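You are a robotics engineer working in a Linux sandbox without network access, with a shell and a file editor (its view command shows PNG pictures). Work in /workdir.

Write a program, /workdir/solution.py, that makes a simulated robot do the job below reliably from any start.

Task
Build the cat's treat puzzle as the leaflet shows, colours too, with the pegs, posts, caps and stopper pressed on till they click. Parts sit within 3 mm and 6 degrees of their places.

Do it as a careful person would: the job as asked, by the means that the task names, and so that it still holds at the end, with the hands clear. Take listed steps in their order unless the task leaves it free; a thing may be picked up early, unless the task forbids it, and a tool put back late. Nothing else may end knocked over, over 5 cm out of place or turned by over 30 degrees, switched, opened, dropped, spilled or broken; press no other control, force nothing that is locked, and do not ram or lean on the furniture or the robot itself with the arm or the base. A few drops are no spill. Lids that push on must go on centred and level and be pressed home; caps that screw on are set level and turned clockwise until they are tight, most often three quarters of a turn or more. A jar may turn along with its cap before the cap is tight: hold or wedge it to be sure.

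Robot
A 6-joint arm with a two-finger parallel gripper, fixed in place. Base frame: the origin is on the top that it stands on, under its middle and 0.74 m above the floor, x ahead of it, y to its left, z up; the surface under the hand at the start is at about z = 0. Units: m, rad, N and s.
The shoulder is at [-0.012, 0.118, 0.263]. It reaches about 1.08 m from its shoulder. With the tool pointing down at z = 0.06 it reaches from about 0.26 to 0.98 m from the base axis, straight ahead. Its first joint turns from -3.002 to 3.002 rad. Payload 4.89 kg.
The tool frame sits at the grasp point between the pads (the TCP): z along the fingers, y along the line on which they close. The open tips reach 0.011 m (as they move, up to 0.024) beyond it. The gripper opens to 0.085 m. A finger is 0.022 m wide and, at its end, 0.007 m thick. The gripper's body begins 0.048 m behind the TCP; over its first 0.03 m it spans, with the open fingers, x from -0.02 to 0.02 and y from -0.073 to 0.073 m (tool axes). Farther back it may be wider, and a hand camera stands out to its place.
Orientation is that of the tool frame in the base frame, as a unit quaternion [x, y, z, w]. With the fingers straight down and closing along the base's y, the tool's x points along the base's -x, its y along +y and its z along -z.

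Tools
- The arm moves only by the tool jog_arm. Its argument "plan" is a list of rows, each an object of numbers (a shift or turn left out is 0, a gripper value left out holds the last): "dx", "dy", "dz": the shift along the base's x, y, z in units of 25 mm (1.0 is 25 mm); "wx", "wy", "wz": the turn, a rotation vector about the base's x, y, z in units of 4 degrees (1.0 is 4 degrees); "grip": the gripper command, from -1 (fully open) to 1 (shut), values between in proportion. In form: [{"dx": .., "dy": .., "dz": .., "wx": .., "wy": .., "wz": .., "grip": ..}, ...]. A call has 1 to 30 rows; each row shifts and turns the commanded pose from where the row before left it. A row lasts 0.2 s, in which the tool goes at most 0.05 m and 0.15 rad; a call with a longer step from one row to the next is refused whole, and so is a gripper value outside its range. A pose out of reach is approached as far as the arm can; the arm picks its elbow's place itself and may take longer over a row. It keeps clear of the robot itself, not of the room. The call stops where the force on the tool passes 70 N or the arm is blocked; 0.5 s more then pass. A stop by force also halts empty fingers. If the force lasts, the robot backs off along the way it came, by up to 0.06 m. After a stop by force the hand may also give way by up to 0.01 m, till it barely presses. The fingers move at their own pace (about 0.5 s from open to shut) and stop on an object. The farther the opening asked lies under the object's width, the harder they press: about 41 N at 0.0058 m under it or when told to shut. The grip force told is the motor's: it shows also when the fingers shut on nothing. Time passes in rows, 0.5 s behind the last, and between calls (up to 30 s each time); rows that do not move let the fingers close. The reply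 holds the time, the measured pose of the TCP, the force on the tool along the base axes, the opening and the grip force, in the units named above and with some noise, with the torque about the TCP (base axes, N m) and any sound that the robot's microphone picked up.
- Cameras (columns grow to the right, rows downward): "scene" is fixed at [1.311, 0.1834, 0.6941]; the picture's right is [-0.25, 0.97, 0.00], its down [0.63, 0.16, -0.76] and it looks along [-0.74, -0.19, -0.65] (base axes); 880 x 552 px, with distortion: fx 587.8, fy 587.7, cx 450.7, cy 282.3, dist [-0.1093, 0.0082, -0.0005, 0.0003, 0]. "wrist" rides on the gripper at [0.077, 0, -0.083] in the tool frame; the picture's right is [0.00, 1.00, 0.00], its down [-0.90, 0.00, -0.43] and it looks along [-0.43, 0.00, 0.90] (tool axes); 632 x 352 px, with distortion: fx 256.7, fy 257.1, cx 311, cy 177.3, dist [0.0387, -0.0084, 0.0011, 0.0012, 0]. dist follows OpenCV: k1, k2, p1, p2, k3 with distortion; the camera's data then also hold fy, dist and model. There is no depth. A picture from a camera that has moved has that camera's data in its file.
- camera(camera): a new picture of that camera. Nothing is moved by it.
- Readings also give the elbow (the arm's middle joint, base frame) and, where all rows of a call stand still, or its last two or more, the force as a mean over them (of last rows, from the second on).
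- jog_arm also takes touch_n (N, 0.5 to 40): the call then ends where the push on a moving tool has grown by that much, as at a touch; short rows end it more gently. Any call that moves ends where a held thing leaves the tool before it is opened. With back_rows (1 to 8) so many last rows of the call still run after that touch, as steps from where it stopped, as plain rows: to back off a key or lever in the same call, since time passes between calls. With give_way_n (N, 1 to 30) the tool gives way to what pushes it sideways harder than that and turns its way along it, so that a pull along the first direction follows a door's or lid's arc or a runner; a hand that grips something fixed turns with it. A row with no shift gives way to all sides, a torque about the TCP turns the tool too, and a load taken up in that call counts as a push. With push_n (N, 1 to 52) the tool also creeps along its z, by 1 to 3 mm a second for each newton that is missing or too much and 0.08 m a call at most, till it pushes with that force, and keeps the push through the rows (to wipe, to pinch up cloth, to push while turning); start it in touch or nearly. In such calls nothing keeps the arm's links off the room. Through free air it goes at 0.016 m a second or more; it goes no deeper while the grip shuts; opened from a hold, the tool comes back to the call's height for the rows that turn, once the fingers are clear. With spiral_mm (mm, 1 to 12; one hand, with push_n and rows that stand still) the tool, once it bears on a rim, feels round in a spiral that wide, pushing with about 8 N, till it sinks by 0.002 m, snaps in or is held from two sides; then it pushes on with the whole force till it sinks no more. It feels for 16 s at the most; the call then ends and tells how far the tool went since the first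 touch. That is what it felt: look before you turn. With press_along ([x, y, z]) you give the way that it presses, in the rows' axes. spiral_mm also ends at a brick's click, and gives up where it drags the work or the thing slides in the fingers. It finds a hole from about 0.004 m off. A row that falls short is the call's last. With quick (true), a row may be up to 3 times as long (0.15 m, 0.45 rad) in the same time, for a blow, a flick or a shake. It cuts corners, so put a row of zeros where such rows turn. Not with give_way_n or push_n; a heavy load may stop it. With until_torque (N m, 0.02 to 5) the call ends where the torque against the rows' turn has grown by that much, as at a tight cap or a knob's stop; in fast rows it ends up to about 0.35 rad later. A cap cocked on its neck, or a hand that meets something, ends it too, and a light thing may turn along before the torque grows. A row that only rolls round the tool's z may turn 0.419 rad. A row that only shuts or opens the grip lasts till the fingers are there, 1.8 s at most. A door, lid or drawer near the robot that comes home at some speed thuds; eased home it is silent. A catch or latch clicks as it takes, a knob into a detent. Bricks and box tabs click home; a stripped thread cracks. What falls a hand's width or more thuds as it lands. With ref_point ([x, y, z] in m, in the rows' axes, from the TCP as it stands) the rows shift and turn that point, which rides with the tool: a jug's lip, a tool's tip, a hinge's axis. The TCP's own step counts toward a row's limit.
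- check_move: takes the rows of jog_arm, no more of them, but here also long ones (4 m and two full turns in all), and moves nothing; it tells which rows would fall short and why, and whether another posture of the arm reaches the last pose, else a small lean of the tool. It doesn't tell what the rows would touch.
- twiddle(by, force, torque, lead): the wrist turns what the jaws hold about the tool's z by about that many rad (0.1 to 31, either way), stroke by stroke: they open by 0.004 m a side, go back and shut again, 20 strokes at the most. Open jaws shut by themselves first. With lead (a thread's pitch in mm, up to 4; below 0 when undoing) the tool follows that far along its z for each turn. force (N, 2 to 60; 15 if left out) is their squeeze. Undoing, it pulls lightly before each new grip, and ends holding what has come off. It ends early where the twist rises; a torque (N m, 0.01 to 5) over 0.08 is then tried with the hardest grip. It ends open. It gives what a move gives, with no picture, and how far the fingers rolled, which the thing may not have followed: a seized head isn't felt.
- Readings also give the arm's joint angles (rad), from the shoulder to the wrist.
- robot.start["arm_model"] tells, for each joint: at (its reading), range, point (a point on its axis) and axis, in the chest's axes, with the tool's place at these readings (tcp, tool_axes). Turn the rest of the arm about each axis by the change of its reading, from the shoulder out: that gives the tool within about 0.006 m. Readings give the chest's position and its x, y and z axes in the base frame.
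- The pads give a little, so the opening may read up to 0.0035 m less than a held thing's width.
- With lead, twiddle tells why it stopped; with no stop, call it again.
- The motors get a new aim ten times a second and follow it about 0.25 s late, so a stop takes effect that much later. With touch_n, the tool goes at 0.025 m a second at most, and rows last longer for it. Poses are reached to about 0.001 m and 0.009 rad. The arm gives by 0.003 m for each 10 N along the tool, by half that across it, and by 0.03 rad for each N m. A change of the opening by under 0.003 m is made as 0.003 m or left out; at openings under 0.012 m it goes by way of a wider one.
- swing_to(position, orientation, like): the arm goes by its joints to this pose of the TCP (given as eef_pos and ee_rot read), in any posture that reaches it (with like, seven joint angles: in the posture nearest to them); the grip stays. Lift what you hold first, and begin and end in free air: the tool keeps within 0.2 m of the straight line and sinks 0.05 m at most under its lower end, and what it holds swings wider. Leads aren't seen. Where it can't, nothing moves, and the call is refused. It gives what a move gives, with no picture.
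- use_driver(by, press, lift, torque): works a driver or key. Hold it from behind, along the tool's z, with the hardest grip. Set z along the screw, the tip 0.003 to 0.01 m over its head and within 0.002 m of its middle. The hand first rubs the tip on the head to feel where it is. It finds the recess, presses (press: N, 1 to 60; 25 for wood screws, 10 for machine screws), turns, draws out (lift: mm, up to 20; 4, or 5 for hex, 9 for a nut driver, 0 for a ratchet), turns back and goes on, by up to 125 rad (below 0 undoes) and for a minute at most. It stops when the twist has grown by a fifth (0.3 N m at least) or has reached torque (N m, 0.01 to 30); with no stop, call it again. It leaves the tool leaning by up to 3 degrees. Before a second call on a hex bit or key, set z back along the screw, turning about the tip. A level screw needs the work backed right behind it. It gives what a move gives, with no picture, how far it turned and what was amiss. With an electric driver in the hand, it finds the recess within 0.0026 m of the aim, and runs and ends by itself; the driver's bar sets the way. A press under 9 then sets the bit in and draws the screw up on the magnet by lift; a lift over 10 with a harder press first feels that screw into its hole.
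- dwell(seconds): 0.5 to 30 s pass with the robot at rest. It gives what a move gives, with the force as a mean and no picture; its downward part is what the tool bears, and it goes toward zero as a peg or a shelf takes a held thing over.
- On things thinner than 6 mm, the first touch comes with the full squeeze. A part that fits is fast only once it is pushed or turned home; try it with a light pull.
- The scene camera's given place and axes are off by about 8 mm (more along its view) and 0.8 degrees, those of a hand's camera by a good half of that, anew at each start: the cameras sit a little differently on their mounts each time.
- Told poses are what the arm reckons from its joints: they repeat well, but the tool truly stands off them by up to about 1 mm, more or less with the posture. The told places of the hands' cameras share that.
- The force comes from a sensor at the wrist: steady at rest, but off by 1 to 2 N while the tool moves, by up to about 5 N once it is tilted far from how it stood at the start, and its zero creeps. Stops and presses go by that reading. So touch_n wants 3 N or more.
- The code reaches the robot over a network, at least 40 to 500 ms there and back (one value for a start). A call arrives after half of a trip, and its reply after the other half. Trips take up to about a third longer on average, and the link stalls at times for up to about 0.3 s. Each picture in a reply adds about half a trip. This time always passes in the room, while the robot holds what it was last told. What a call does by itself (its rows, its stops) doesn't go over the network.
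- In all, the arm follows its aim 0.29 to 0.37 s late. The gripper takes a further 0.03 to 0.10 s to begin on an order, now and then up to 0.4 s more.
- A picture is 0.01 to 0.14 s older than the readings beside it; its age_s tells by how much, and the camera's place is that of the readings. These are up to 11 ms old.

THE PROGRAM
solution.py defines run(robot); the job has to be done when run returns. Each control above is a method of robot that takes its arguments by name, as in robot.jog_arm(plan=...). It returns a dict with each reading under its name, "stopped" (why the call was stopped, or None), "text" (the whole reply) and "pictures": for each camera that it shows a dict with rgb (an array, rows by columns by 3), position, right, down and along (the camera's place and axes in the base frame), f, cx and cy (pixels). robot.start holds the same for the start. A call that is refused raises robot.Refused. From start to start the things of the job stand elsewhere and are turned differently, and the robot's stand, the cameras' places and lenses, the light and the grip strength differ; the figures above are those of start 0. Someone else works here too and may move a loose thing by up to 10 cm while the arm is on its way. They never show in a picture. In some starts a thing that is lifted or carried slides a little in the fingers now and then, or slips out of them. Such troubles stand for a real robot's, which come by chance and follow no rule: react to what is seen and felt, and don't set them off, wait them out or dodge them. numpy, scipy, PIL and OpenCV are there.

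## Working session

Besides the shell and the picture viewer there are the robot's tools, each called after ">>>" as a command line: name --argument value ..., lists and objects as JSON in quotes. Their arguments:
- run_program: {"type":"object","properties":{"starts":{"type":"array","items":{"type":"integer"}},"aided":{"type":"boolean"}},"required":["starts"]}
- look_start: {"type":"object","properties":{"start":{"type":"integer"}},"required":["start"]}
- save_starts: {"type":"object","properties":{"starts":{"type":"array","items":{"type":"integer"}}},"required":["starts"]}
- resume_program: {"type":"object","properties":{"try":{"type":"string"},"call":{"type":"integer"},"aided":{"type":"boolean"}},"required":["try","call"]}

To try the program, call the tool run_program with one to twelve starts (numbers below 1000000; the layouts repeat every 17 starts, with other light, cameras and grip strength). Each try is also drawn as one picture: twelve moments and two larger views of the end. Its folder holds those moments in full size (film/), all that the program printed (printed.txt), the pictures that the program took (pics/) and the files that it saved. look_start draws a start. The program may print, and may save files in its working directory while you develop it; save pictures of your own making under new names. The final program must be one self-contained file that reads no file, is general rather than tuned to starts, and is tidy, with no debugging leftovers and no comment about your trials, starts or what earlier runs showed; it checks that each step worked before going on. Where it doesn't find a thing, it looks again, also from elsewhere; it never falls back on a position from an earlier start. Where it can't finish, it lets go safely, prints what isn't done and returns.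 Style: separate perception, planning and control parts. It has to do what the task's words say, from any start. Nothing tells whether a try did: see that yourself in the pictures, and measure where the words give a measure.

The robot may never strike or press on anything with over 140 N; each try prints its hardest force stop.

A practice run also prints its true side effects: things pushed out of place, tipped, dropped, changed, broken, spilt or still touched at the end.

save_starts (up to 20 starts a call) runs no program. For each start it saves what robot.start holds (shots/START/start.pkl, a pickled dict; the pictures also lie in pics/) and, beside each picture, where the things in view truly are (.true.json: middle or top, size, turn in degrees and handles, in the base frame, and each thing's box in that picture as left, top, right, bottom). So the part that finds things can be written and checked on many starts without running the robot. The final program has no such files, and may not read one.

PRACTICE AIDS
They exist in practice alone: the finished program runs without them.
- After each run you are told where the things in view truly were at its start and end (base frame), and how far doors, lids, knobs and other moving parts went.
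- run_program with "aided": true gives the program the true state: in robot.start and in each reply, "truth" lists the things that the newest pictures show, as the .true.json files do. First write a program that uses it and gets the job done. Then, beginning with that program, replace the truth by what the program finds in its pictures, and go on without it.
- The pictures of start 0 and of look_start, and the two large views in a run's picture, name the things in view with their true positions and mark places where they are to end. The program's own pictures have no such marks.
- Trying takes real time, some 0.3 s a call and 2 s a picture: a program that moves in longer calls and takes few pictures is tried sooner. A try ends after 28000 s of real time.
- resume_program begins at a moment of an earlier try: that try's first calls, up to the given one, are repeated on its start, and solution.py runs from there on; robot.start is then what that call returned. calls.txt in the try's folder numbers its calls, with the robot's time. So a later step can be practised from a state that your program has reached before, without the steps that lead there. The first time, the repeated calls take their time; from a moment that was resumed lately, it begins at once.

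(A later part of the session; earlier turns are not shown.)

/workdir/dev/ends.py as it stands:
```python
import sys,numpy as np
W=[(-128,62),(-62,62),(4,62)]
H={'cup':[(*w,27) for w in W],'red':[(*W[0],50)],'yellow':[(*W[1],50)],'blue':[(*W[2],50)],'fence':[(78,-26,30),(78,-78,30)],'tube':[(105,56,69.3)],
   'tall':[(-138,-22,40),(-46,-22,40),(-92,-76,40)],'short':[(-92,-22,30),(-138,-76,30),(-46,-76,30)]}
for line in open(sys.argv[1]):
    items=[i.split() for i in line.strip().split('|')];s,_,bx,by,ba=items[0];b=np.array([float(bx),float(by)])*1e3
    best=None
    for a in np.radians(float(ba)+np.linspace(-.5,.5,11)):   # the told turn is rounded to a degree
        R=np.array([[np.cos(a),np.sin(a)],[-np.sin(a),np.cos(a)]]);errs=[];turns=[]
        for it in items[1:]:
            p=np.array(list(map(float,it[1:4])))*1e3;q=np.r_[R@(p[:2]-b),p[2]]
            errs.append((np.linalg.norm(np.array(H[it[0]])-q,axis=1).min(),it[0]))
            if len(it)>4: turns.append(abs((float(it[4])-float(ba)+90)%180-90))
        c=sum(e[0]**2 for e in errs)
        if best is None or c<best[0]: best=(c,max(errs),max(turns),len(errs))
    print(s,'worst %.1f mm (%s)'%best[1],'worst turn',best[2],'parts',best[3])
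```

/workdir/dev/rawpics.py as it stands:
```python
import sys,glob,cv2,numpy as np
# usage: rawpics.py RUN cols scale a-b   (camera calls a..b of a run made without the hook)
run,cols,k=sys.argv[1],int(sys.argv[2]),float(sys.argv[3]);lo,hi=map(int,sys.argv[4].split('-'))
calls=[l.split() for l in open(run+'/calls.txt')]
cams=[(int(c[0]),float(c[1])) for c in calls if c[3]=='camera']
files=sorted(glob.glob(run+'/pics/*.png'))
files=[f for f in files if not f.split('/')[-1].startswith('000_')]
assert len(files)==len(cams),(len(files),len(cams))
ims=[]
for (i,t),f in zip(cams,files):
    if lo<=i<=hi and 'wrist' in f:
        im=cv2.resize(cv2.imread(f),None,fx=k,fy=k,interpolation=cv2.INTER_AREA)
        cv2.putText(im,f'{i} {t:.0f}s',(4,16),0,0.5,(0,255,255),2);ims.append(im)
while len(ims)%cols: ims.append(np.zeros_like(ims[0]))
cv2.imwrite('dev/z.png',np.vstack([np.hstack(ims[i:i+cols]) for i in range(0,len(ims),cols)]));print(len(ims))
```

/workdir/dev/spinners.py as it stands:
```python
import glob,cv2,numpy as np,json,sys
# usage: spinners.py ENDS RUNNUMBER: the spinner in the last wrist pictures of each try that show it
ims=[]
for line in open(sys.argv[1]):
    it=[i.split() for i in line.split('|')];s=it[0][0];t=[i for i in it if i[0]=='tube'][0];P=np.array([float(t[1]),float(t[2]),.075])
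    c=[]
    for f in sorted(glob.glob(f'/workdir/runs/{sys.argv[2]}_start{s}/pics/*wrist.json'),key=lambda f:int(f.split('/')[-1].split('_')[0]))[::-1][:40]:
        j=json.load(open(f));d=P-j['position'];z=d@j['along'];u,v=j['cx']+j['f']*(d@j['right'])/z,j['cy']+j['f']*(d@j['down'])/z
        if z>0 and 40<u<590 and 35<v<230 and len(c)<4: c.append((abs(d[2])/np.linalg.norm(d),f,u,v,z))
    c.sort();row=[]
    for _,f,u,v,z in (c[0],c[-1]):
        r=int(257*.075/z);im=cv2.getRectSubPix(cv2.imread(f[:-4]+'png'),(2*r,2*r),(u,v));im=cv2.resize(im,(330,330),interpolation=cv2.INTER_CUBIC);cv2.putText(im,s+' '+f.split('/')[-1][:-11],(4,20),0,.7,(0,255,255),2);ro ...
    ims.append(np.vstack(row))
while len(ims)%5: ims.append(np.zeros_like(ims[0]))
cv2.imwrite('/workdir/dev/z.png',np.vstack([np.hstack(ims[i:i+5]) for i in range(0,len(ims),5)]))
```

>>> run_program --starts '[401,402,403,404,405,406,407,408,409,410]' --aided false

```text
start 401: the program ran to its end; ended at 1523 s after 743 calls; force stops 0; side effects: none; picture: runs/027_start401/film.png
truly, at the start (base frame, m): cat puzzle board middle [0.671, -0.013, 0.011], turned 44.0 degrees; treat cup middle [0.372, -0.26, 0.035], turned 45.0 degrees; red cup cover middle [0.365, -0.15, 0.031], turned 45.0 degrees; treat cup middle [0.571, -0.344, 0.021], turned 44.0 degrees; yellow cup cover middle [0.408, -0.1, 0.031], turned -104.0 degrees; treat cup middle [0.425, -0.196, 0.035], turned 176.0 degrees; blue cup cover middle [0.254, -0.156, 0.013], turned 82.0 degrees; wavy fence middle [1.002, 0.146, 0.026], turned 50.0 degrees; wavy fence middle [0.964, 0.178, 0.026], turned 50.0 degrees; treat tube middle [0.948, 0.263, 0.05], turned 50.0 degrees; tall peg middle [0.471, -0.341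, 0.036], turned 45.0 degrees; short peg middle [0.433, -0.303, 0.026], turned 45.0 degrees; tall peg middle [0.507, -0.388, 0.008], turned -64.0 degrees; short peg middle [0.64, -0.265, 0.009], turned 26.0 degrees; tall peg middle [0.518, -0.218, 0.036], turned 45.0 degrees; short peg middle [0.556, -0.256, 0.026], turned 45.0 degrees
truly, at the end (base frame, m): cat puzzle board middle [0.672, -0.013, 0.011], turned 44.0 degrees; treat cup middle [0.632, 0.034, 0.027], turned 62.0 degrees; red cup cover middle [0.536, -0.057, 0.05], turned 105.0 degrees; treat cup middle [0.584, -0.012, 0.027], turned 162.0 degrees; yellow cup cover middle [0.584, -0.012, 0.05], turned -109.0 degrees; treat cup middle [0.536, -0.058, 0.027], turned -140.0 degrees; blue cup cover middle [0.632, 0.034, 0.05], turned -145.0 degrees; wavy fence middle [0.746, 0.022, 0.03], turned 44.0 degrees; wavy fence middle [0.781, -0.015, 0.03], turned 44.0 degrees; treat tube middle [0.707, 0.1, 0.069], turned 44.0 degrees; tall peg middle [0.659, -0.132, 0.04], turned 115.0 degrees; short peg middle [0.691, -0.1, 0.03], turned 91.0 degrees; tall peg middle [0.654, -0.061, 0.04], turned 15.0 degrees; short peg middle [0.625, -0.164, 0.03], turned -121.0 degrees; tall peg middle [0.588, -0.125, 0.04], turned 48.0 degrees; short peg middle [0.621, -0.093, 0.03], turned 35.0 degrees
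the puzzle is built

start 402: the program ran to its end; ended at 1591 s after 860 calls; force stops 0; side effects: none; picture: runs/027_start402/film.png
truly, at the start (base frame, m): cat puzzle board middle [0.483, -0.488, 0.011], turned 0.0 degrees; treat cup middle [0.086, -0.48, 0.035], turned -74.0 degrees; red cup cover middle [0.172, -0.377, 0.031], turned 0.0 degrees; treat cup middle [0.235, -0.602, 0.035], turned 112.0 degrees; yellow cup cover middle [0.261, -0.353, 0.031], turned -96.0 degrees; treat cup middle [0.245, -0.46, 0.035], turned 0.0 degrees; blue cup cover middle [0.176, -0.442, 0.031], turned 49.0 degrees; wavy fence middle [0.812, -0.586, 0.026], turned 6.0 degrees; wavy fence middle [0.806, -0.536, 0.026], turned 6.0 degrees; treat tube middle [0.854, -0.464, 0.05], turned 6.0 degrees; tall peg middle [0.112, -0.587, 0.036], turned 0.0 degrees; short peg middle [0.112, -0.533, 0.026], turned 0.0 degrees; tall peg middle [0.172, -0.533, 0.036], turned 0.0 degrees; short peg middle [0.164, -0.632, 0.009], turned 180.0 degrees; tall peg middle [0.232, -0.533, 0.036], turned 0.0 degrees; short peg middle [0.085, -0.626, 0.009], turned 9.0 degrees
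truly, at the end (base frame, m): cat puzzle board middle [0.481, -0.487, 0.011], turned 0.0 degrees; treat cup middle [0.486, -0.426, 0.027], turned 9.0 degrees; red cup cover middle [0.353, -0.426, 0.05], turned 45.0 degrees; treat cup middle [0.42, -0.426, 0.027], turned 149.0 degrees; yellow cup cover middle [0.419, -0.425, 0.05], turned -98.0 degrees; treat cup middle [0.354, -0.425, 0.027], turned 24.0 degrees; blue cup cover middle [0.486, -0.426, 0.05], turned 41.0 degrees; wavy fence middle [0.559, -0.513, 0.03], turned 0.0 degrees; wavy fence middle [0.559, -0.565, 0.03], turned -1.0 degrees; treat tube middle [0.587, -0.432, 0.069], turned 0.0 degrees; tall peg middle [0.435, -0.509, 0.04], turned 21.0 degrees; short peg middle [0.389, -0.509, 0.03], turned 9.0 degrees; tall peg middle [0.39, -0.564, 0.04], turned 2.0 degrees; short peg middle [0.343, -0.563, 0.03], turned 31.0 degrees; tall peg middle [0.343, -0.509, 0.04], turned -7.0 degrees; short peg middle [0.436, -0.563, 0.03], turned 147.0 degrees
the tall peg has slipped out
setback: the tall peg did not go into its place
the puzzle is built

start 403: the program ran to its end; ended at 1509 s after 813 calls; force stops 0; side effects: none; picture: runs/027_start403/film.png
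truly, at the start (base frame, m): cat puzzle board middle [0.46, -0.429, 0.011], turned 88.0 degrees; treat cup middle [0.546, -0.761, 0.035], turned 66.0 degrees; red cup cover middle [0.305, -0.756, 0.013], turned 30.0 degrees; treat cup middle [0.426, -0.817, 0.035], turned 159.0 degrees; yellow cup cover middle [0.361, -0.672, 0.031], turned -178.0 degrees; treat cup middle [0.458, -0.679, 0.035], turned 91.0 degrees; blue cup cover middle [0.317, -0.833, 0.02], turned -81.0 degrees; wavy fence middle [0.607, -0.095, 0.026], turned 86.0 degrees; wavy fence middle [0.557, -0.092, 0.026], turned 86.0 degrees; treat tube middle [0.494, -0.032, 0.05], turned 86.0 degrees; tall peg middle [0.586, -0.811, 0.036], turned 91.0 degrees; short peg middle [0.532, -0.812, 0.026], turned 91.0 degrees; tall peg middle [0.629, -0.741, 0.008], turned 7.0 degrees; short peg middle [0.624, -0.667, 0.009], turned -179.0 degrees; tall peg middle [0.531, -0.692, 0.036], turned 91.0 degrees; short peg middle [0.633, -0.625, 0.009], turned -2.0 degrees
truly, at the end (base frame, m): cat puzzle board middle [0.456, -0.424, 0.011], turned 87.0 degrees; treat cup middle [0.391, -0.483, 0.027], turned 109.0 degrees; red cup cover middle [0.388, -0.549, 0.05], turned 66.0 degrees; treat cup middle [0.394, -0.417, 0.027], turned -121.0 degrees; yellow cup cover middle [0.392, -0.482, 0.05], turned 161.0 degrees; treat cup middle [0.387, -0.548, 0.027], turned 103.0 degrees; blue cup cover middle [0.395, -0.417, 0.05], turned 12.0 degrees; wavy fence middle [0.486, -0.348, 0.03], turned 87.0 degrees; wavy fence middle [0.538, -0.351, 0.03], turned 87.0 degrees; treat tube middle [0.406, -0.316, 0.069], turned 87.0 degrees; tall peg middle [0.475, -0.471, 0.04], turned 138.0 degrees; short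 peg middle [0.473, -0.517, 0.03], turned 57.0 degrees; tall peg middle [0.47, -0.563, 0.04], turned -61.0 degrees; short peg middle [0.529, -0.474, 0.031], turned -108.0 degrees; tall peg middle [0.526, -0.52, 0.04], turned 112.0 degrees; short peg middle [0.524, -0.566, 0.03], turned 100.0 degrees
setback: a move was stopped (stopped in row 6: the held thing left the tool; the commanded pose is now the measured one)
the blue cover has slipped out
setback: the short peg has moved
setback: the short peg is not where it was
the puzzle is built

start 404: the program ran to its end; ended at 1537 s after 724 calls; force stops 0; side effects: none; picture: runs/027_start404/film.png
truly, at the start (base frame, m): cat puzzle board middle [0.479, -0.499, 0.011], turned -3.0 degrees; treat cup middle [0.13, -0.314, 0.025], turned 169.0 degrees; red cup cover middle [0.172, -0.377, 0.031], turned 0.0 degrees; treat cup middle [0.15, -0.448, 0.035], turned 30.0 degrees; yellow cup cover middle [0.215, -0.299, 0.013], turned 6.0 degrees; treat cup middle [0.254, -0.42, 0.035], turned 168.0 degrees; blue cup cover middle [0.099, -0.377, 0.031], turned 0.0 degrees; wavy fence middle [0.807, -0.604, 0.026], turned 1.0 degrees; wavy fence middle [0.807, -0.554, 0.026], turned 1.0 degrees; treat tube middle [0.889, -0.489, 0.05], turned 70.0 degrees; tall peg middle [0.112, -0.587, 0.036], turned 0.0 degrees; short peg middle [0.112, -0.533, 0.026], turned 0.0 degrees; tall peg middle [0.172, -0.533, 0.036], turned 0.0 degrees; short peg middle [0.172, -0.587, 0.026], turned 0.0 degrees; tall peg middle [0.232, -0.533, 0.036], turned 0.0 degrees; short peg middle [0.232, -0.587, 0.026], turned 0.0 degrees
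truly, at the end (base frame, m): cat puzzle board middle [0.477, -0.496, 0.011], turned -1.0 degrees; treat cup middle [0.351, -0.432, 0.027], turned -120.0 degrees; red cup cover middle [0.35, -0.433, 0.05], turned 29.0 degrees; treat cup middle [0.482, -0.434, 0.027], turned 13.0 degrees; yellow cup cover middle [0.417, -0.434, 0.05], turned 58.0 degrees; treat cup middle [0.416, -0.433, 0.027], turned -158.0 degrees; blue cup cover middle [0.482, -0.435, 0.05], turned 0.0 degrees; wavy fence middle [0.555, -0.523, 0.03], turned 0.0 degrees; wavy fence middle [0.554, -0.575, 0.03], turned -1.0 degrees; treat tube middle [0.583, -0.442, 0.069], turned -1.0 degrees; tall peg middle [0.431, -0.517, 0.04], turned 3.0 degrees; short peg middle [0.338, -0.57, 0.031], turned 4.0 degrees; tall peg middle [0.384, -0.57, 0.04], turned -12.0 degrees; short peg middle [0.43, -0.571, 0.03], turned -17.0 degrees; tall peg middle [0.339, -0.516, 0.04], turned 29.0 degrees; short peg middle [0.385, -0.516, 0.03], turned 31.0 degrees
the puzzle is built

start 405: the program ran to its end; ended at 1423 s after 789 calls; force stops 0; side effects: none; picture: runs/027_start405/film.png
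truly, at the start (base frame, m): cat puzzle board middle [0.608, -0.071, 0.011], turned 45.0 degrees; treat cup middle [0.483, -0.337, 0.035], turned -6.0 degrees; red cup cover middle [0.275, -0.207, 0.031], turned 7.0 degrees; treat cup middle [0.346, -0.288, 0.035], turned 49.0 degrees; yellow cup cover middle [0.353, -0.168, 0.031], turned 22.0 degrees; treat cup middle [0.394, -0.234, 0.035], turned 49.0 degrees; blue cup cover middle [0.343, -0.371, 0.031], turned -151.0 degrees; wavy fence middle [0.937, 0.089, 0.026], turned 53.0 degrees; wavy fence middle [0.897, 0.119, 0.026], turned 53.0 degrees; treat tube middle [0.877, 0.203, 0.05], turned 53.0 degrees; tall peg middle [0.401, -0.417, 0.036], turned 49.0 degrees; short peg middle [0.581, -0.298, 0.009], turned 15.0 degrees; tall peg middle [0.4, -0.337, 0.036], turned 49.0 degrees; short peg middle [0.543, -0.271, 0.009], turned -55.0 degrees; tall peg middle [0.44, -0.292, 0.036], turned 49.0 degrees; short peg middle [0.552, -0.353, 0.009], turned -76.0 degrees
truly, at the end (base frame, m): cat puzzle board middle [0.604, -0.069, 0.011], turned 47.0 degrees; treat cup middle [0.517, -0.072, 0.027], turned 15.0 degrees; red cup cover middle [0.472, -0.12, 0.05], turned 15.0 degrees; treat cup middle [0.563, -0.023, 0.027], turned 143.0 degrees; yellow cup cover middle [0.517, -0.072, 0.05], turned 32.0 degrees; treat cup middle [0.472, -0.12, 0.027], turned 58.0 degrees; blue cup cover middle [0.562, -0.023, 0.05], turned -28.0 degrees; wavy fence middle [0.677, -0.03, 0.03], turned 47.0 degrees; wavy fence middle [0.715, -0.066, 0.03], turned 47.0 degrees; treat tube middle [0.636, 0.046, 0.069], turned 47.0 degrees; tall peg middle [0.589, -0.118, 0.04], turned 64.0 degrees; short peg middle [0.558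, -0.151, 0.03], turned -118.0 degrees; tall peg middle [0.597, -0.188, 0.04], turned 47.0 degrees; short peg middle [0.628, -0.155, 0.03], turned 159.0 degrees; tall peg middle [0.526, -0.184, 0.04], turned 73.0 degrees; short peg middle [0.565, -0.221, 0.03], turned 2.0 degrees
the stopper has slipped out
setback: the hand is empty
the puzzle is built

start 406: the program ran to its end; ended at 1469 s after 805 calls; force stops 0; side effects: none; picture: runs/027_start406/film.png
truly, at the start (base frame, m): cat puzzle board middle [0.608, -0.071, 0.011], turned 45.0 degrees; treat cup middle [0.335, -0.327, 0.035], turned -51.0 degrees; red cup cover middle [0.312, -0.218, 0.031], turned 46.0 degrees; treat cup middle [0.371, -0.276, 0.035], turned 46.0 degrees; yellow cup cover middle [0.363, -0.166, 0.031], turned 46.0 degrees; treat cup middle [0.432, -0.201, 0.035], turned -155.0 degrees; blue cup cover middle [0.26, -0.27, 0.031], turned 46.0 degrees; wavy fence middle [0.93, 0.074, 0.026], turned 44.0 degrees; wavy fence middle [0.895, 0.11, 0.026], turned 44.0 degrees; treat tube middle [0.874, 0.203, 0.05], turned 78.0 degrees; tall peg middle [0.42, -0.408, 0.036], turned 46.0 degrees; short peg middle [0.381, -0.37, 0.026], turned 46.0 degrees; tall peg middle [0.423, -0.327, 0.036], turned 46.0 degrees; short peg middle [0.553, -0.35, 0.009], turned -109.0 degrees; tall peg middle [0.526, -0.259, 0.008], turned 28.0 degrees; short peg middle [0.504, -0.322, 0.026], turned 46.0 degrees
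truly, at the end (base frame, m): cat puzzle board middle [0.605, -0.07, 0.011], turned 45.0 degrees; treat cup middle [0.564, -0.023, 0.027], turned 19.0 degrees; red cup cover middle [0.471, -0.118, 0.05], turned 98.0 degrees; treat cup middle [0.518, -0.071, 0.027], turned 53.0 degrees; yellow cup cover middle [0.518, -0.07, 0.05], turned 54.0 degrees; treat cup middle [0.471, -0.118, 0.027], turned -136.0 degrees; blue cup cover middle [0.564, -0.023, 0.05], turned 123.0 degrees; wavy fence middle [0.678, -0.033, 0.03], turned 45.0 degrees; wavy fence middle [0.715, -0.069, 0.03], turned 46.0 degrees; treat tube middle [0.639, 0.044, 0.069], turned 45.0 degrees; tall peg middle [0.588, -0.118, 0.04], turned 126.0 degrees; short peg middle [0.627, -0.156, 0.03], turned 61.0 degrees; tall peg middle [0.524, -0.183, 0.04], turned 75.0 degrees; short peg middle [0.562, -0.221, 0.03], turned -164.0 degrees; tall peg middle [0.594, -0.189, 0.04], turned -166.0 degrees; short peg middle [0.556, -0.151, 0.03], turned 41.0 degrees
setback: the cap has moved
setback: the cap is not where it was
the puzzle is built

start 407: the program ran to its end; ended at 1566 s after 768 calls; force stops 0; side effects: none; picture: runs/027_start407/film.png
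truly, at the start (base frame, m): cat puzzle board middle [0.476, -0.485, 0.011], turned -172.0 degrees; treat cup middle [0.092, -0.441, 0.035], turned 82.0 degrees; red cup cover middle [0.155, -0.364, 0.031], turned -116.0 degrees; treat cup middle [0.172, -0.46, 0.035], turned 0.0 degrees; yellow cup cover middle [0.215, -0.295, 0.013], turned -178.0 degrees; treat cup middle [0.245, -0.41, 0.035], turned -83.0 degrees; blue cup cover middle [0.078, -0.318, 0.02], turned 175.0 degrees; wavy fence middle [0.807, -0.596, 0.026], turned 3.0 degrees; wavy fence middle [0.805, -0.547, 0.026], turned 3.0 degrees; treat tube middle [0.857, -0.477, 0.05], turned 3.0 degrees; tall peg middle [0.112, -0.587, 0.036], turned 0.0 degrees; short peg middle [0.172, -0.533, 0.026], turned 103.0 degrees; tall peg middle [0.16, -0.627, 0.008], turned -72.0 degrees; short peg middle [0.172, -0.587, 0.026], turned 0.0 degrees; tall peg middle [0.232, -0.533, 0.036], turned 0.0 degrees; short peg middle [0.213, -0.649, 0.009], turned -74.0 degrees
truly, at the end (base frame, m): cat puzzle board middle [0.476, -0.485, 0.011], turned -172.0 degrees; treat cup middle [0.612, -0.527, 0.027], turned 131.0 degrees; red cup cover middle [0.612, -0.527, 0.05], turned -93.0 degrees; treat cup middle [0.547, -0.537, 0.027], turned 100.0 degrees; yellow cup cover middle [0.546, -0.536, 0.05], turned -150.0 degrees; treat cup middle [0.481, -0.546, 0.027], turned -44.0 degrees; blue cup cover middle [0.48, -0.546, 0.05], turned -67.0 degrees; wavy fence middle [0.395, -0.47, 0.03], turned -171.0 degrees; wavy fence middle [0.388, -0.419, 0.03], turned 9.0 degrees; treat tube middle [0.38, -0.555, 0.069], turned 8.0 degrees; tall peg middle [0.556, -0.396, 0.04], turned -36.0 degrees; short peg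 middle [0.564, -0.45, 0.03], turned 97.0 degrees; tall peg middle [0.61, -0.443, 0.04], turned -141.0 degrees; short peg middle [0.602, -0.389, 0.03], turned 10.0 degrees; tall peg middle [0.519, -0.456, 0.04], turned 62.0 degrees; short peg middle [0.511, -0.403, 0.03], turned -104.0 degrees
the puzzle is built

start 408: the program ran to its end; ended at 1359 s after 664 calls; force stops 0; side effects: none; picture: runs/027_start408/film.png
truly, at the start (base frame, m): cat puzzle board middle [0.608, -0.071, 0.011], turned 45.0 degrees; treat cup middle [0.307, -0.33, 0.035], turned 46.0 degrees; red cup cover middle [0.261, -0.158, 0.013], turned 115.0 degrees; treat cup middle [0.346, -0.285, 0.035], turned 145.0 degrees; yellow cup cover middle [0.382, -0.088, 0.013], turned -140.0 degrees; treat cup middle [0.414, -0.208, 0.035], turned -72.0 degrees; blue cup cover middle [0.212, -0.21, 0.013], turned -176.0 degrees; wavy fence middle [0.902, 0.071, 0.026], turned 45.0 degrees; wavy fence middle [0.866, 0.107, 0.026], turned 45.0 degrees; treat tube middle [0.866, 0.209, 0.05], turned 31.0 degrees; tall peg middle [0.544, -0.36, 0.008], turned -70.0 degrees; short peg middle [0.369, -0.371, 0.026], turned 46.0 degrees; tall peg middle [0.41, -0.327, 0.036], turned 46.0 degrees; short peg middle [0.449, -0.365, 0.026], turned 46.0 degrees; tall peg middle [0.452, -0.284, 0.036], turned 46.0 degrees; short peg middle [0.491, -0.321, 0.026], turned 46.0 degrees
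truly, at the end (base frame, m): cat puzzle board middle [0.608, -0.071, 0.011], turned 45.0 degrees; treat cup middle [0.567, -0.024, 0.027], turned 143.0 degrees; red cup cover middle [0.474, -0.118, 0.05], turned -179.0 degrees; treat cup middle [0.521, -0.071, 0.027], turned 162.0 degrees; yellow cup cover middle [0.521, -0.071, 0.05], turned -115.0 degrees; treat cup middle [0.474, -0.118, 0.027], turned -46.0 degrees; blue cup cover middle [0.567, -0.023, 0.05], turned -60.0 degrees; wavy fence middle [0.682, -0.034, 0.03], turned 45.0 degrees; wavy fence middle [0.719, -0.071, 0.03], turned 45.0 degrees; treat tube middle [0.642, 0.042, 0.069], turned 45.0 degrees; tall peg middle [0.526, -0.184, 0.04], turned 0.0 degrees; short peg middle [0.63, -0.157, 0.03], turned 65.0 degrees; tall peg middle [0.591, -0.119, 0.04], turned 60.0 degrees; short peg middle [0.559, -0.151, 0.03], turned 99.0 degrees; tall peg middle [0.597, -0.19, 0.04], turned 78.0 degrees; short peg middle [0.564, -0.222, 0.03], turned 53.0 degrees
the puzzle is built

start 409: the program ran to its end; ended at 1292 s after 726 calls; force stops 0; side effects: none; picture: runs/027_start409/film.png
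truly, at the start (base frame, m): cat puzzle board middle [0.375, -0.434, 0.011], turned 2.0 degrees; treat cup middle [-0.001, -0.41, 0.035], turned 0.0 degrees; red cup cover middle [0.072, -0.327, 0.031], turned 0.0 degrees; treat cup middle [0.077, -0.428, 0.035], turned -60.0 degrees; yellow cup cover middle [0.141, -0.311, 0.031], turned -141.0 degrees; treat cup middle [0.145, -0.41, 0.035], turned 0.0 degrees; blue cup cover middle [-0.001, -0.327, 0.031], turned 0.0 degrees; wavy fence middle [0.703, -0.547, 0.026], turned 0.0 degrees; wavy fence middle [0.703, -0.497, 0.026], turned 0.0 degrees; treat tube middle [0.771, -0.407, 0.05], turned 179.0 degrees; tall peg middle [0.012, -0.537, 0.036], turned 0.0 degrees; short peg middle [0.012, -0.483, 0.026], turned 0.0 degrees; tall peg middle [0.016, -0.588, 0.008], turned -105.0 degrees; short peg middle [0.072, -0.537, 0.026], turned 0.0 degrees; tall peg middle [0.132, -0.483, 0.036], turned 0.0 degrees; short peg middle [0.072, -0.483, 0.026], turned 76.0 degrees
truly, at the end (base frame, m): cat puzzle board middle [0.375, -0.434, 0.011], turned 2.0 degrees; treat cup middle [0.378, -0.372, 0.027], turned -116.0 degrees; red cup cover middle [0.245, -0.376, 0.05], turned -1.0 degrees; treat cup middle [0.311, -0.374, 0.027], turned -21.0 degrees; yellow cup cover middle [0.311, -0.374, 0.05], turned -140.0 degrees; treat cup middle [0.245, -0.375, 0.027], turned -1.0 degrees; blue cup cover middle [0.377, -0.371, 0.05], turned -83.0 degrees; wavy fence middle [0.454, -0.458, 0.03], turned 2.0 degrees; wavy fence middle [0.456, -0.51, 0.03], turned 2.0 degrees; treat tube middle [0.479, -0.375, 0.069], turned -178.0 degrees; tall peg middle [0.285, -0.514, 0.04], turned 72.0 degrees; short peg middle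 [0.331, -0.511, 0.03], turned 76.0 degrees; tall peg middle [0.33, -0.457, 0.04], turned -134.0 degrees; short peg middle [0.284, -0.458, 0.03], turned -15.0 degrees; tall peg middle [0.238, -0.459, 0.04], turned 32.0 degrees; short peg middle [0.239, -0.514, 0.03], turned 64.0 degrees
setback: the red cover has moved
setback: the red cover is not where it was
the puzzle is built

start 410: the program ran to its end; ended at 1572 s after 807 calls; force stops 0; side effects: none; picture: runs/027_start410/film.png
truly, at the start (base frame, m): cat puzzle board middle [0.492, -0.438, 0.011], turned 2.0 degrees; treat cup middle [0.099, -0.46, 0.035], turned 0.0 degrees; red cup cover middle [0.172, -0.377, 0.031], turned 0.0 degrees; treat cup middle [0.172, -0.46, 0.035], turned 0.0 degrees; yellow cup cover middle [0.245, -0.377, 0.031], turned 0.0 degrees; treat cup middle [0.245, -0.46, 0.035], turned 0.0 degrees; blue cup cover middle [0.105, -0.32, 0.021], turned -50.0 degrees; wavy fence middle [0.788, -0.587, 0.026], turned 0.0 degrees; wavy fence middle [0.788, -0.537, 0.026], turned 0.0 degrees; treat tube middle [0.883, -0.459, 0.05], turned 154.0 degrees; tall peg middle [0.112, -0.587, 0.036], turned 0.0 degrees; short peg middle [0.112, -0.533, 0.026], turned 0.0 degrees; tall peg middle [0.293, -0.597, 0.008], turned -169.0 degrees; short peg middle [0.162, -0.627, 0.009], turned 7.0 degrees; tall peg middle [0.232, -0.533, 0.036], turned 0.0 degrees; short peg middle [0.232, -0.587, 0.026], turned 0.0 degrees
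truly, at the end (base frame, m): cat puzzle board middle [0.492, -0.438, 0.011], turned 2.0 degrees; treat cup middle [0.495, -0.376, 0.027], turned 58.0 degrees; red cup cover middle [0.362, -0.379, 0.05], turned 59.0 degrees; treat cup middle [0.429, -0.379, 0.027], turned 51.0 degrees; yellow cup cover middle [0.429, -0.379, 0.05], turned 54.0 degrees; treat cup middle [0.362, -0.38, 0.027], turned 4.0 degrees; blue cup cover middle [0.494, -0.377, 0.05], turned -121.0 degrees; wavy fence middle [0.57, -0.463, 0.03], turned 2.0 degrees; wavy fence middle [0.573, -0.515, 0.03], turned 2.0 degrees; treat tube middle [0.596, -0.379, 0.069], turned -178.0 degrees; tall peg middle [0.447, -0.462, 0.04], turned 77.0 degrees; short peg middle [0.356, -0.518, 0.03], turned 3.0 degrees; tall peg middle [0.402, -0.517, 0.04], turned -179.0 degrees; short peg middle [0.401, -0.463, 0.03], turned -168.0 degrees; tall peg middle [0.355, -0.464, 0.04], turned 3.0 degrees; short peg middle [0.448, -0.516, 0.03], turned -1.0 degrees
setback: the fence at (78, -26) mm on the board does not sit right
the puzzle is built
```

```bash
cd /workdir
cat > dev/ends027.txt <<'E'
401 board 0.672 -0.013 44|cup 0.632 0.034 .027|red 0.536 -0.057 .05|cup 0.584 -0.012 .027|yellow 0.584 -0.012 .05|cup 0.536 -0.058 .027|blue 0.632 0.034 .05|fence 0.746 0.022 .03 44|fence 0.781 -0.015 .03 44|tube 0.707 0.1 .069 44|tall 0.659 -0.132 .04|short 0.691 -0.1 .03|tall 0.654 -0.061 .04|short 0.625 -0.164 .03|tall 0.588 -0.125 .04|short 0.621 -0.093 .03
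402 board 0.481 -0.487 0|cup 0.486 -0.426 .027|red 0.353 -0.426 .05|cup 0.42 -0.426 .027|yellow 0.419 -0.425 .05|cup 0.354 -0.425 .027|blue 0.486 -0.426 .05|fence 0.559 -0.513 .03 0|fence 0.559 -0.565 .03 -1|tube 0.587 -0.432 .069 0|tall 0.435 -0.509 .04|short 0.389 -0.509 .03|tall 0.39 -0.564 .04|short 0.343 -0.563 .03|tall 0.343 -0.509 .04|short 0.436 -0.563 .03
403 board 0.456 -0.424 87|cup 0.391 -0.483 .027|red 0.388 -0.549 .05|cup 0.394 -0.417 .027|yellow 0.392 -0.482 .05|cup 0.387 -0.548 .027|blue 0.395 -0.417 .05|fence 0.486 -0.348 .03 87|fence 0.538 -0.351 .03 87|tube 0.406 -0.316 .069 87|tall 0.475 -0.471 .04|short 0.473 -0.517 .03|tall 0.47 -0.563 .04|short 0.529 -0.474 .031|tall 0.526 -0.52 .04|short 0.524 -0.566 .03
404 board 0.477 -0.496 -1|cup 0.351 -0.432 .027|red 0.35 -0.433 .05|cup 0.482 -0.434 .027|yellow 0.417 -0.434 .05|cup 0.416 -0.433 .027|blue 0.482 -0.435 .05|fence 0.555 -0.523 .03 0|fence 0.554 -0.575 .03 -1|tube 0.583 -0.442 .069 -1|tall 0.431 -0.517 .04|short 0.338 -0.57 .031|tall 0.384 -0.57 .04|short 0.43 -0.571 .03|tall 0.339 -0.516 .04|short 0.385 -0.516 .03
405 board 0.604 -0.069 47|cup 0.517 -0.072 .027|red 0.472 -0.12 .05|cup 0.563 -0.023 .027|yellow 0.517 -0.072 .05|cup 0.472 -0.12 .027|blue 0.562 -0.023 .05|fence 0.677 -0.03 .03 47|fence 0.715 -0.066 .03 47|tube 0.636 0.046 .069 47|tall 0.589 -0.118 .04|short 0.558 -0.151 .03|tall 0.597 -0.188 .04|short 0.628 -0.155 .03|tall 0.526 -0.184 .04|short 0.565 -0.221 .03
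406 board 0.605 -0.07 45|cup 0.564 -0.023 .027|red 0.471 -0.118 .05|cup 0.518 -0.071 .027|yellow 0.518 -0.07 .05|cup 0.471 -0.118 .027|blue 0.564 -0.023 .05|fence 0.678 -0.033 .03 45|fence 0.715 -0.069 .03 46|tube 0.639 0.044 .069 45|tall 0.588 -0.118 .04|short 0.627 -0.156 .03|tall 0.524 -0.183 .04|short 0.562 -0.221 .03|tall 0.594 -0.189 .04|short 0.556 -0.151 .03
407 board 0.476 -0.485 -172|cup 0.612 -0.527 .027|red 0.612 -0.527 .05|cup 0.547 -0.537 .027|yellow 0.546 -0.536 .05|cup 0.481 -0.546 .027|blue 0.48 -0.546 .05|fence 0.395 -0.47 .03 -171|fence 0.388 -0.419 .03 9|tube 0.38 -0.555 .069 8|tall 0.556 -0.396 .04|short 0.564 -0.45 .03|tall 0.61 -0.443 .04|short 0.602 -0.389 .03|tall 0.519 -0.456 .04|short 0.511 -0.403 .03
408 board 0.608 -0.071 45|cup 0.567 -0.024 .027|red 0.474 -0.118 .05|cup 0.521 -0.071 .027|yellow 0.521 -0.071 .05|cup 0.474 -0.118 .027|blue 0.567 -0.023 .05|fence 0.682 -0.034 .03 45|fence 0.719 -0.071 .03 45|tube 0.642 0.042 .069 45|tall 0.526 -0.184 .04|short 0.63 -0.157 .03|tall 0.591 -0.119 .04|short 0.559 -0.151 .03|tall 0.597 -0.19 .04|short 0.564 -0.222 .03
409 board 0.375 -0.434 2|cup 0.378 -0.372 .027|red 0.245 -0.376 .05|cup 0.311 -0.374 .027|yellow 0.311 -0.374 .05|cup 0.245 -0.375 .027|blue 0.377 -0.371 .05|fence 0.454 -0.458 .03 2|fence 0.456 -0.51 .03 2|tube 0.479 -0.375 .069 -178|tall 0.285 -0.514 .04|short 0.331 -0.511 .03|tall 0.33 -0.457 .04|short 0.284 -0.458 .03|tall 0.238 -0.459 .04|short 0.239 -0.514 .03
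410 board 0.492 -0.438 2|cup 0.495 -0.376 .027|red 0.362 -0.379 .05|cup 0.429 -0.379 .027|yellow 0.429 -0.379 .05|cup 0.362 -0.38 .027|blue 0.494 -0.377 .05|fence 0.57 -0.463 .03 2|fence 0.573 -0.515 .03 2|tube 0.596 -0.379 .069 -178|tall 0.447 -0.462 .04|short 0.356 -0.518 .03|tall 0.402 -0.517 .04|short 0.401 -0.463 .03|tall 0.355 -0.464 .04|short 0.448 -0.516 .03
E
python dev/ends.py dev/ends027.txt; grep -l "no click" runs/027_*/printed.txt; python dev/spinners.py dev/ends027.txt 027 && python -c "
import cv2;im=cv2.imread('/workdir/dev/z.png');cv2.imwrite('/workdir/dev/z1.png',cv2.resize(im,None,fx=.8,fy=.8,interpolation=cv2.INTER_AREA))"
awk '$4=="camera" && $2>850{printf "%s(%d) ", $1, $2}' runs/027_start410/calls.txt | fold -w 220; md5sum solution.py runs/027_start4*/solution.py | cut -c1-32 | uniq -c
```

```text
401 worst 1.5 mm (tube) worst turn 0.0 parts 15
402 worst 1.4 mm (tube) worst turn 1.0 parts 15
403 worst 1.4 mm (yellow) worst turn 0.0 parts 15
404 worst 1.4 mm (yellow) worst turn 1.0 parts 15
405 worst 1.6 mm (cup) worst turn 0.0 parts 15
406 worst 0.9 mm (cup) worst turn 1.0 parts 15
407 worst 1.4 mm (blue) worst turn 1.0 parts 15
408 worst 1.4 mm (blue) worst turn 0.0 parts 15
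409 worst 1.5 mm (tall) worst turn 0.0 parts 15
410 worst 1.5 mm (fence) worst turn 0.0 parts 15
430(850) 440(872) 451(888) 453(891) 456(895) 458(900) 464(910) 473(932) 484(958) 486(960) 489(965) 491(968) 493(970) 495(975) 497(978) 502(988) 509(1015) 515(1024) 518(1027) 520(1031) 522(1037) 531(1051) 545(1084) 554(10
99) 557(1103) 559(1106) 562(1111) 565(1117) 567(1120) 571(1131) 580(1159) 586(1169) 589(1172) 591(1176) 593(1181) 599(1192) 610(1217) 620(1234) 623(1238) 625(1241) 630(1250) 637(1266) 649(1286) 652(1289) 654(1292) 659(13
03) 668(1326) 679(1345) 682(1350) 684(1352) 690(1364) 700(1386) 711(1405) 714(1409) 717(1411) 724(1421) 739(1455) 753(1479) 755(1483) 757(1486) 759(1489) 761(1492) 763(1496) 765(1499) 766(1500) 768(1503) 770(1506) 772(15
11) 777(1521) 787(1537) 796(1551) 800(1558) 802(1562) 804(1565) 806(1568)      11 64e2ddab85ec134f65d0a966c138569c
```

View /workdir/dev/z1.png

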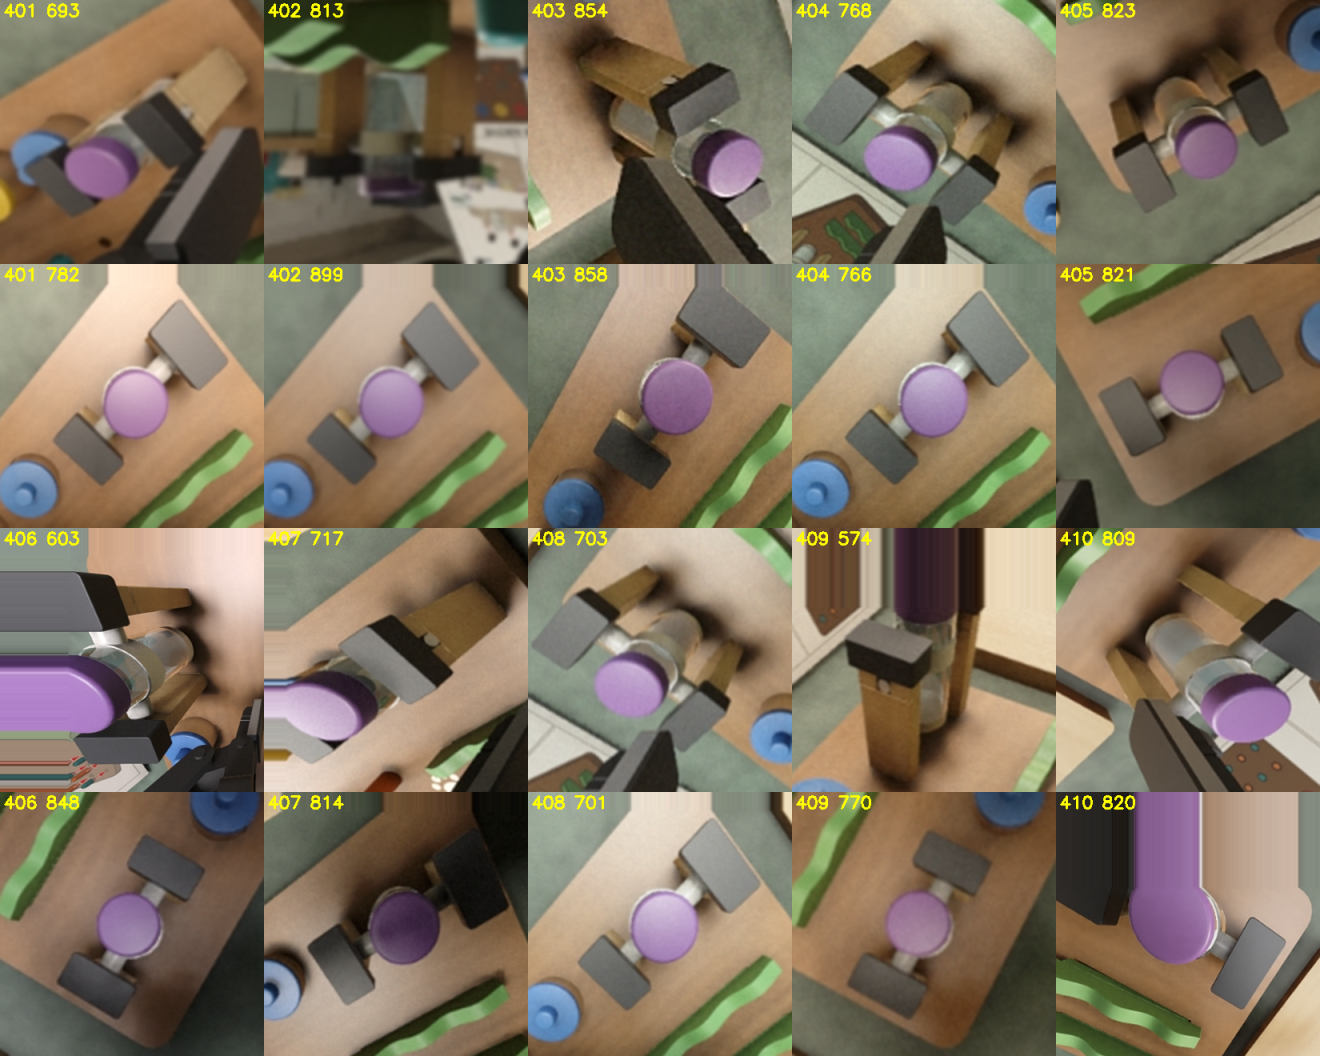

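View /workdir/runs/027_start410/film.png

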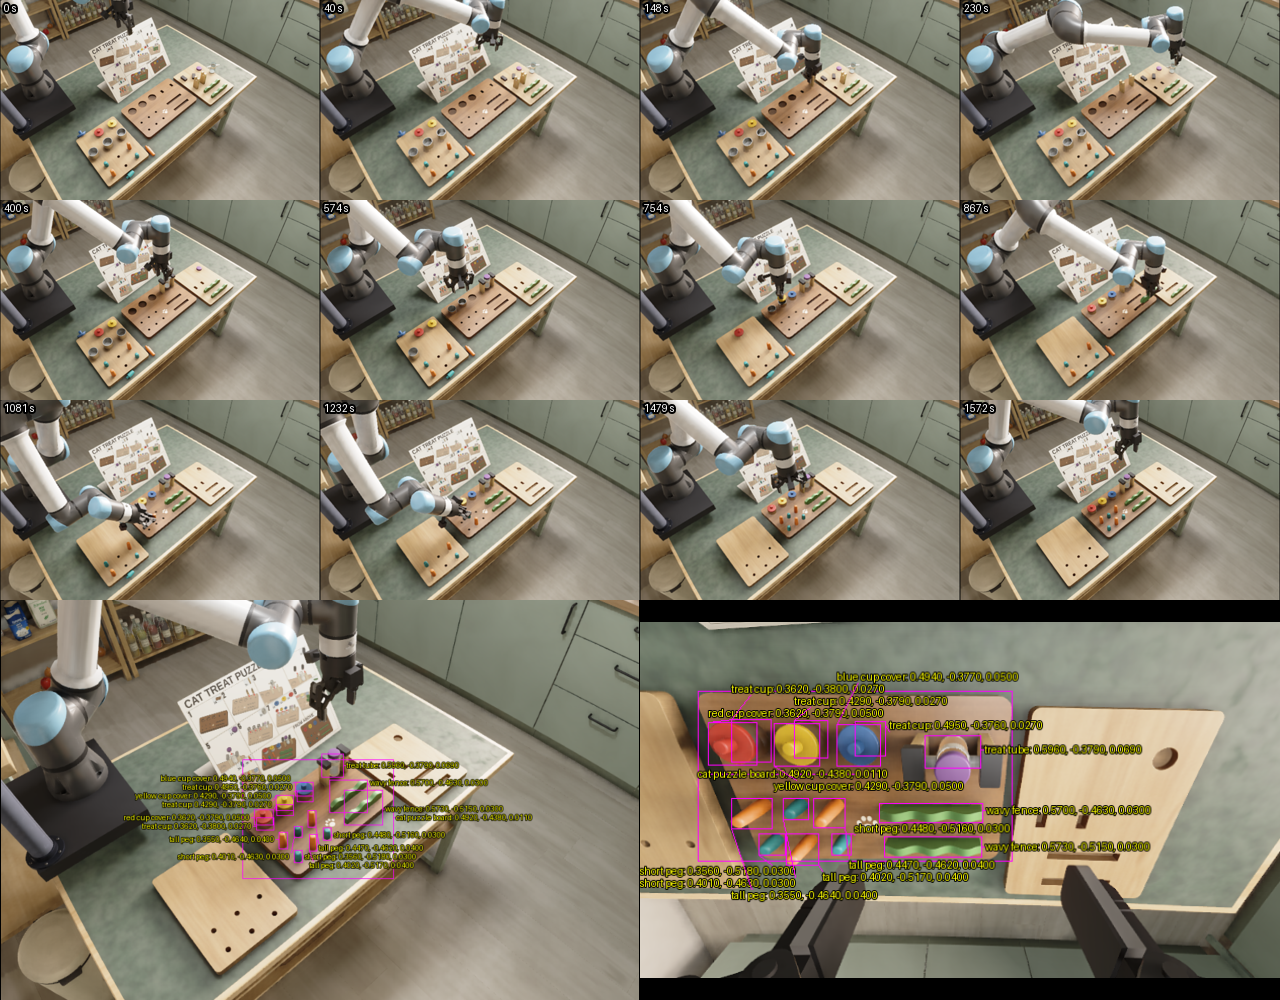

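```bash
cd /workdir && python dev/rawpics.py runs/027_start410 4 0.7 753-806 && cp dev/z.png dev/z1.png && python dev/rawpics.py runs/027_start410 4 0.7 425-486; grep -h "verify" runs/02[2346]_*/trace.txt | grep -E "fence|again" | grep -v "fence 1 " | awk '{$1="";print}' | head -90
```

```text
20
8
 verify fence 4 0.92 524 [ 0.65 -1.07 -0.92] 1.5
 verify fence 4 0.85 447 [-0.04 -0.04 -1.08] 0.6
 verify fence 3 0.89 322 [ 1.04 0.2 -0.33] 1.2
 verify fence 4 0.88 469 [ 0.18 -0.35 -0.64] 0.6
 verify fence 4 0.91 524 [-0. -0.38 -0.9 ] 0.9
 verify fence 4 0.91 465 [-0.17 -0.31 -0.8 ] 0.6
 verify again 0.8 272 [ 0.24 -0.49 0.12] 0.4
 verify fence 4 0.88 392 [ 0.42 0.31 -0.55] 0.3
 verify fence 4 0.83 486 [ 0.75 -0.13 -0.76] 0.1
 verify again 0.67 119 [-0.3 1.15 6.88] 9.1
 verify again 0.68 140 [-0.28 0.52 4.59] 4.6
 verify fence 4 0.91 514 [ 0.69 -1.22 -0.84] 1.1
 verify fence 4 0.86 428 [ 0.11 -0.95 -1.09] 1.0
 verify fence 4 0.9 506 [ 0.2 -0.57 -0.71] 0.9
 verify fence 4 0.87 402 [ 0.27 -0.6 -1.06] 1.4
 verify fence 4 0.89 498 [ 0.93 -1.47 -0.88] 1.9
 verify fence 4 0.83 422 [-0.39 -1.18 -0.82] 1.9
 verify fence 4 0.88 526 [ 0.78 -0.82 -0.4 ] 1.1
 verify fence 4 0.86 445 [ 0.07 -0.87 -0.43] 1.1
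 verify fence 3 0.92 378 [-0. -0.09 -0.83] 0.4
 verify fence 4 0.89 499 [ 1.06 0.36 -0.54] 0.2
 verify fence 4 0.92 530 [ 0.81 -0.69 -0.57] 1.1
 verify fence 4 0.87 452 [-0.14 -0.56 -0.69] 1.2
 verify fence 4 0.93 460 [ 0.83 -0.33 -0.91] 0.4
 verify fence 4 0.84 472 [-0.29 -0.7 -1.03] 0.6
 verify fence 4 0.92 530 [ 0.99 -1.36 -0.72] 1.6
 verify fence 4 0.9 422 [ 0.22 -1.01 -0.97] 1.2
 verify fence 4 0.9 560 [ 0.48 0.39 -0.39] 1.0
 verify fence 4 0.81 463 [ 0.73 0.13 -0.38] 0.5
 verify again 0.79 328 [ 0.3 0.22 -0.32] 0.6
 verify fence 4 0.86 454 [ 1.14 -0. -0.71] 1.3
 verify fence 4 0.89 538 [ 1.09 0.21 -0.46] 1.5
 verify fence 4 0.92 526 [ 1.22 -0. -0.43] 1.0
 verify fence 4 0.89 446 [-0.02 -0.47 -0.61] 0.6
 verify again 0.72 271 [ 1.03 0.33 -0.18] 0.9
 verify fence 4 0.92 510 [ 1.26 -0.29 -0.92] 0.7
 verify fence 4 0.83 412 [ 0.39 -0.89 -1.05] 1.0
 verify again 0.68 271 [0.66 0.01 0.73] 1.0
 verify fence 4 0.91 558 [-1.04 -0.06 -0.57] 0.7
 verify fence 4 0.89 448 [-1.19 -0.23 -0.32] 0.8
 verify fence 4 0.92 498 [ 0.97 -0.91 -1.2 ] 0.7
 verify fence 4 0.9 426 [ 0.7 -0.71 -1.21] 0.6
 verify fence 4 0.91 510 [ 0.4 -0.49 -0.8 ] 1.0
 verify fence 4 0.88 462 [ 0.07 -0.27 -0.8 ] 0.7
 verify fence 3 0.9 350 [ 0.46 -0.8 -0.83] 1.0
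 verify fence 4 0.84 360 [ 0.53 -0.71 -1.26] 0.6
 verify again 0.65 273 [-0.25 0.26 -0.18] 0.7
 verify fence 2 0.82 252 [ 0.21 -0.08 -0.33] 0.2
 verify fence 4 0.87 402 [ 0.34 -0.29 -1.36] 0.4
 verify fence 4 0.92 500 [ 1.51 -0.9 -1.37] 0.6
 verify fence 4 0.86 406 [ 0.27 -1.04 -1.53] 1.0
 verify fence 4 0.91 538 [ 0.06 -0.06 0.11] 0.7
 verify fence 4 0.9 460 [ 0.43 -0.69 -0.1 ] 0.7
 verify fence 4 0.92 558 [ 0.74 -0.17 -0.63] 0.3
 verify fence 4 0.89 473 [ 0.15 -0.35 -0.84] 0.4
 verify fence 4 0.89 446 [ 1.07 -1.23 -0.53] 1.3
 verify fence 4 0.85 473 [ 0.87 -1.32 -0.79] 1.5
 verify again 0.7 270 [-0.71 0.01 -0.4 ] 3.5
 verify fence 4 0.89 532 [ 0.34 -1.64 -0.98] 1.9
 verify fence 4 0.85 463 [ 0.12 -1.35 -1.03] 1.7
 verify fence 4 0.89 524 [ 1.01 -1.27 -1.13] 1.4
 verify fence 4 0.83 406 [ 0.9 -1.37 -1.19] 1.5
 verify fence 4 0.92 496 [ 0.49 0.63 -1. ] 1.1
 verify fence 4 0.83 424 [ 0.31 -0.27 -1.11] 0.6
 verify fence 4 0.93 524 [ 1.08 -1.18 -0.9 ] 0.7
 verify fence 4 0.9 419 [ 0.04 -1.09 -1.02] 1.1
 verify fence 4 0.91 524 [ 1.18 -0.25 -0.96] 1.3
 verify fence 4 0.77 465 [ 0.37 0.68 -0.94] 0.4
```

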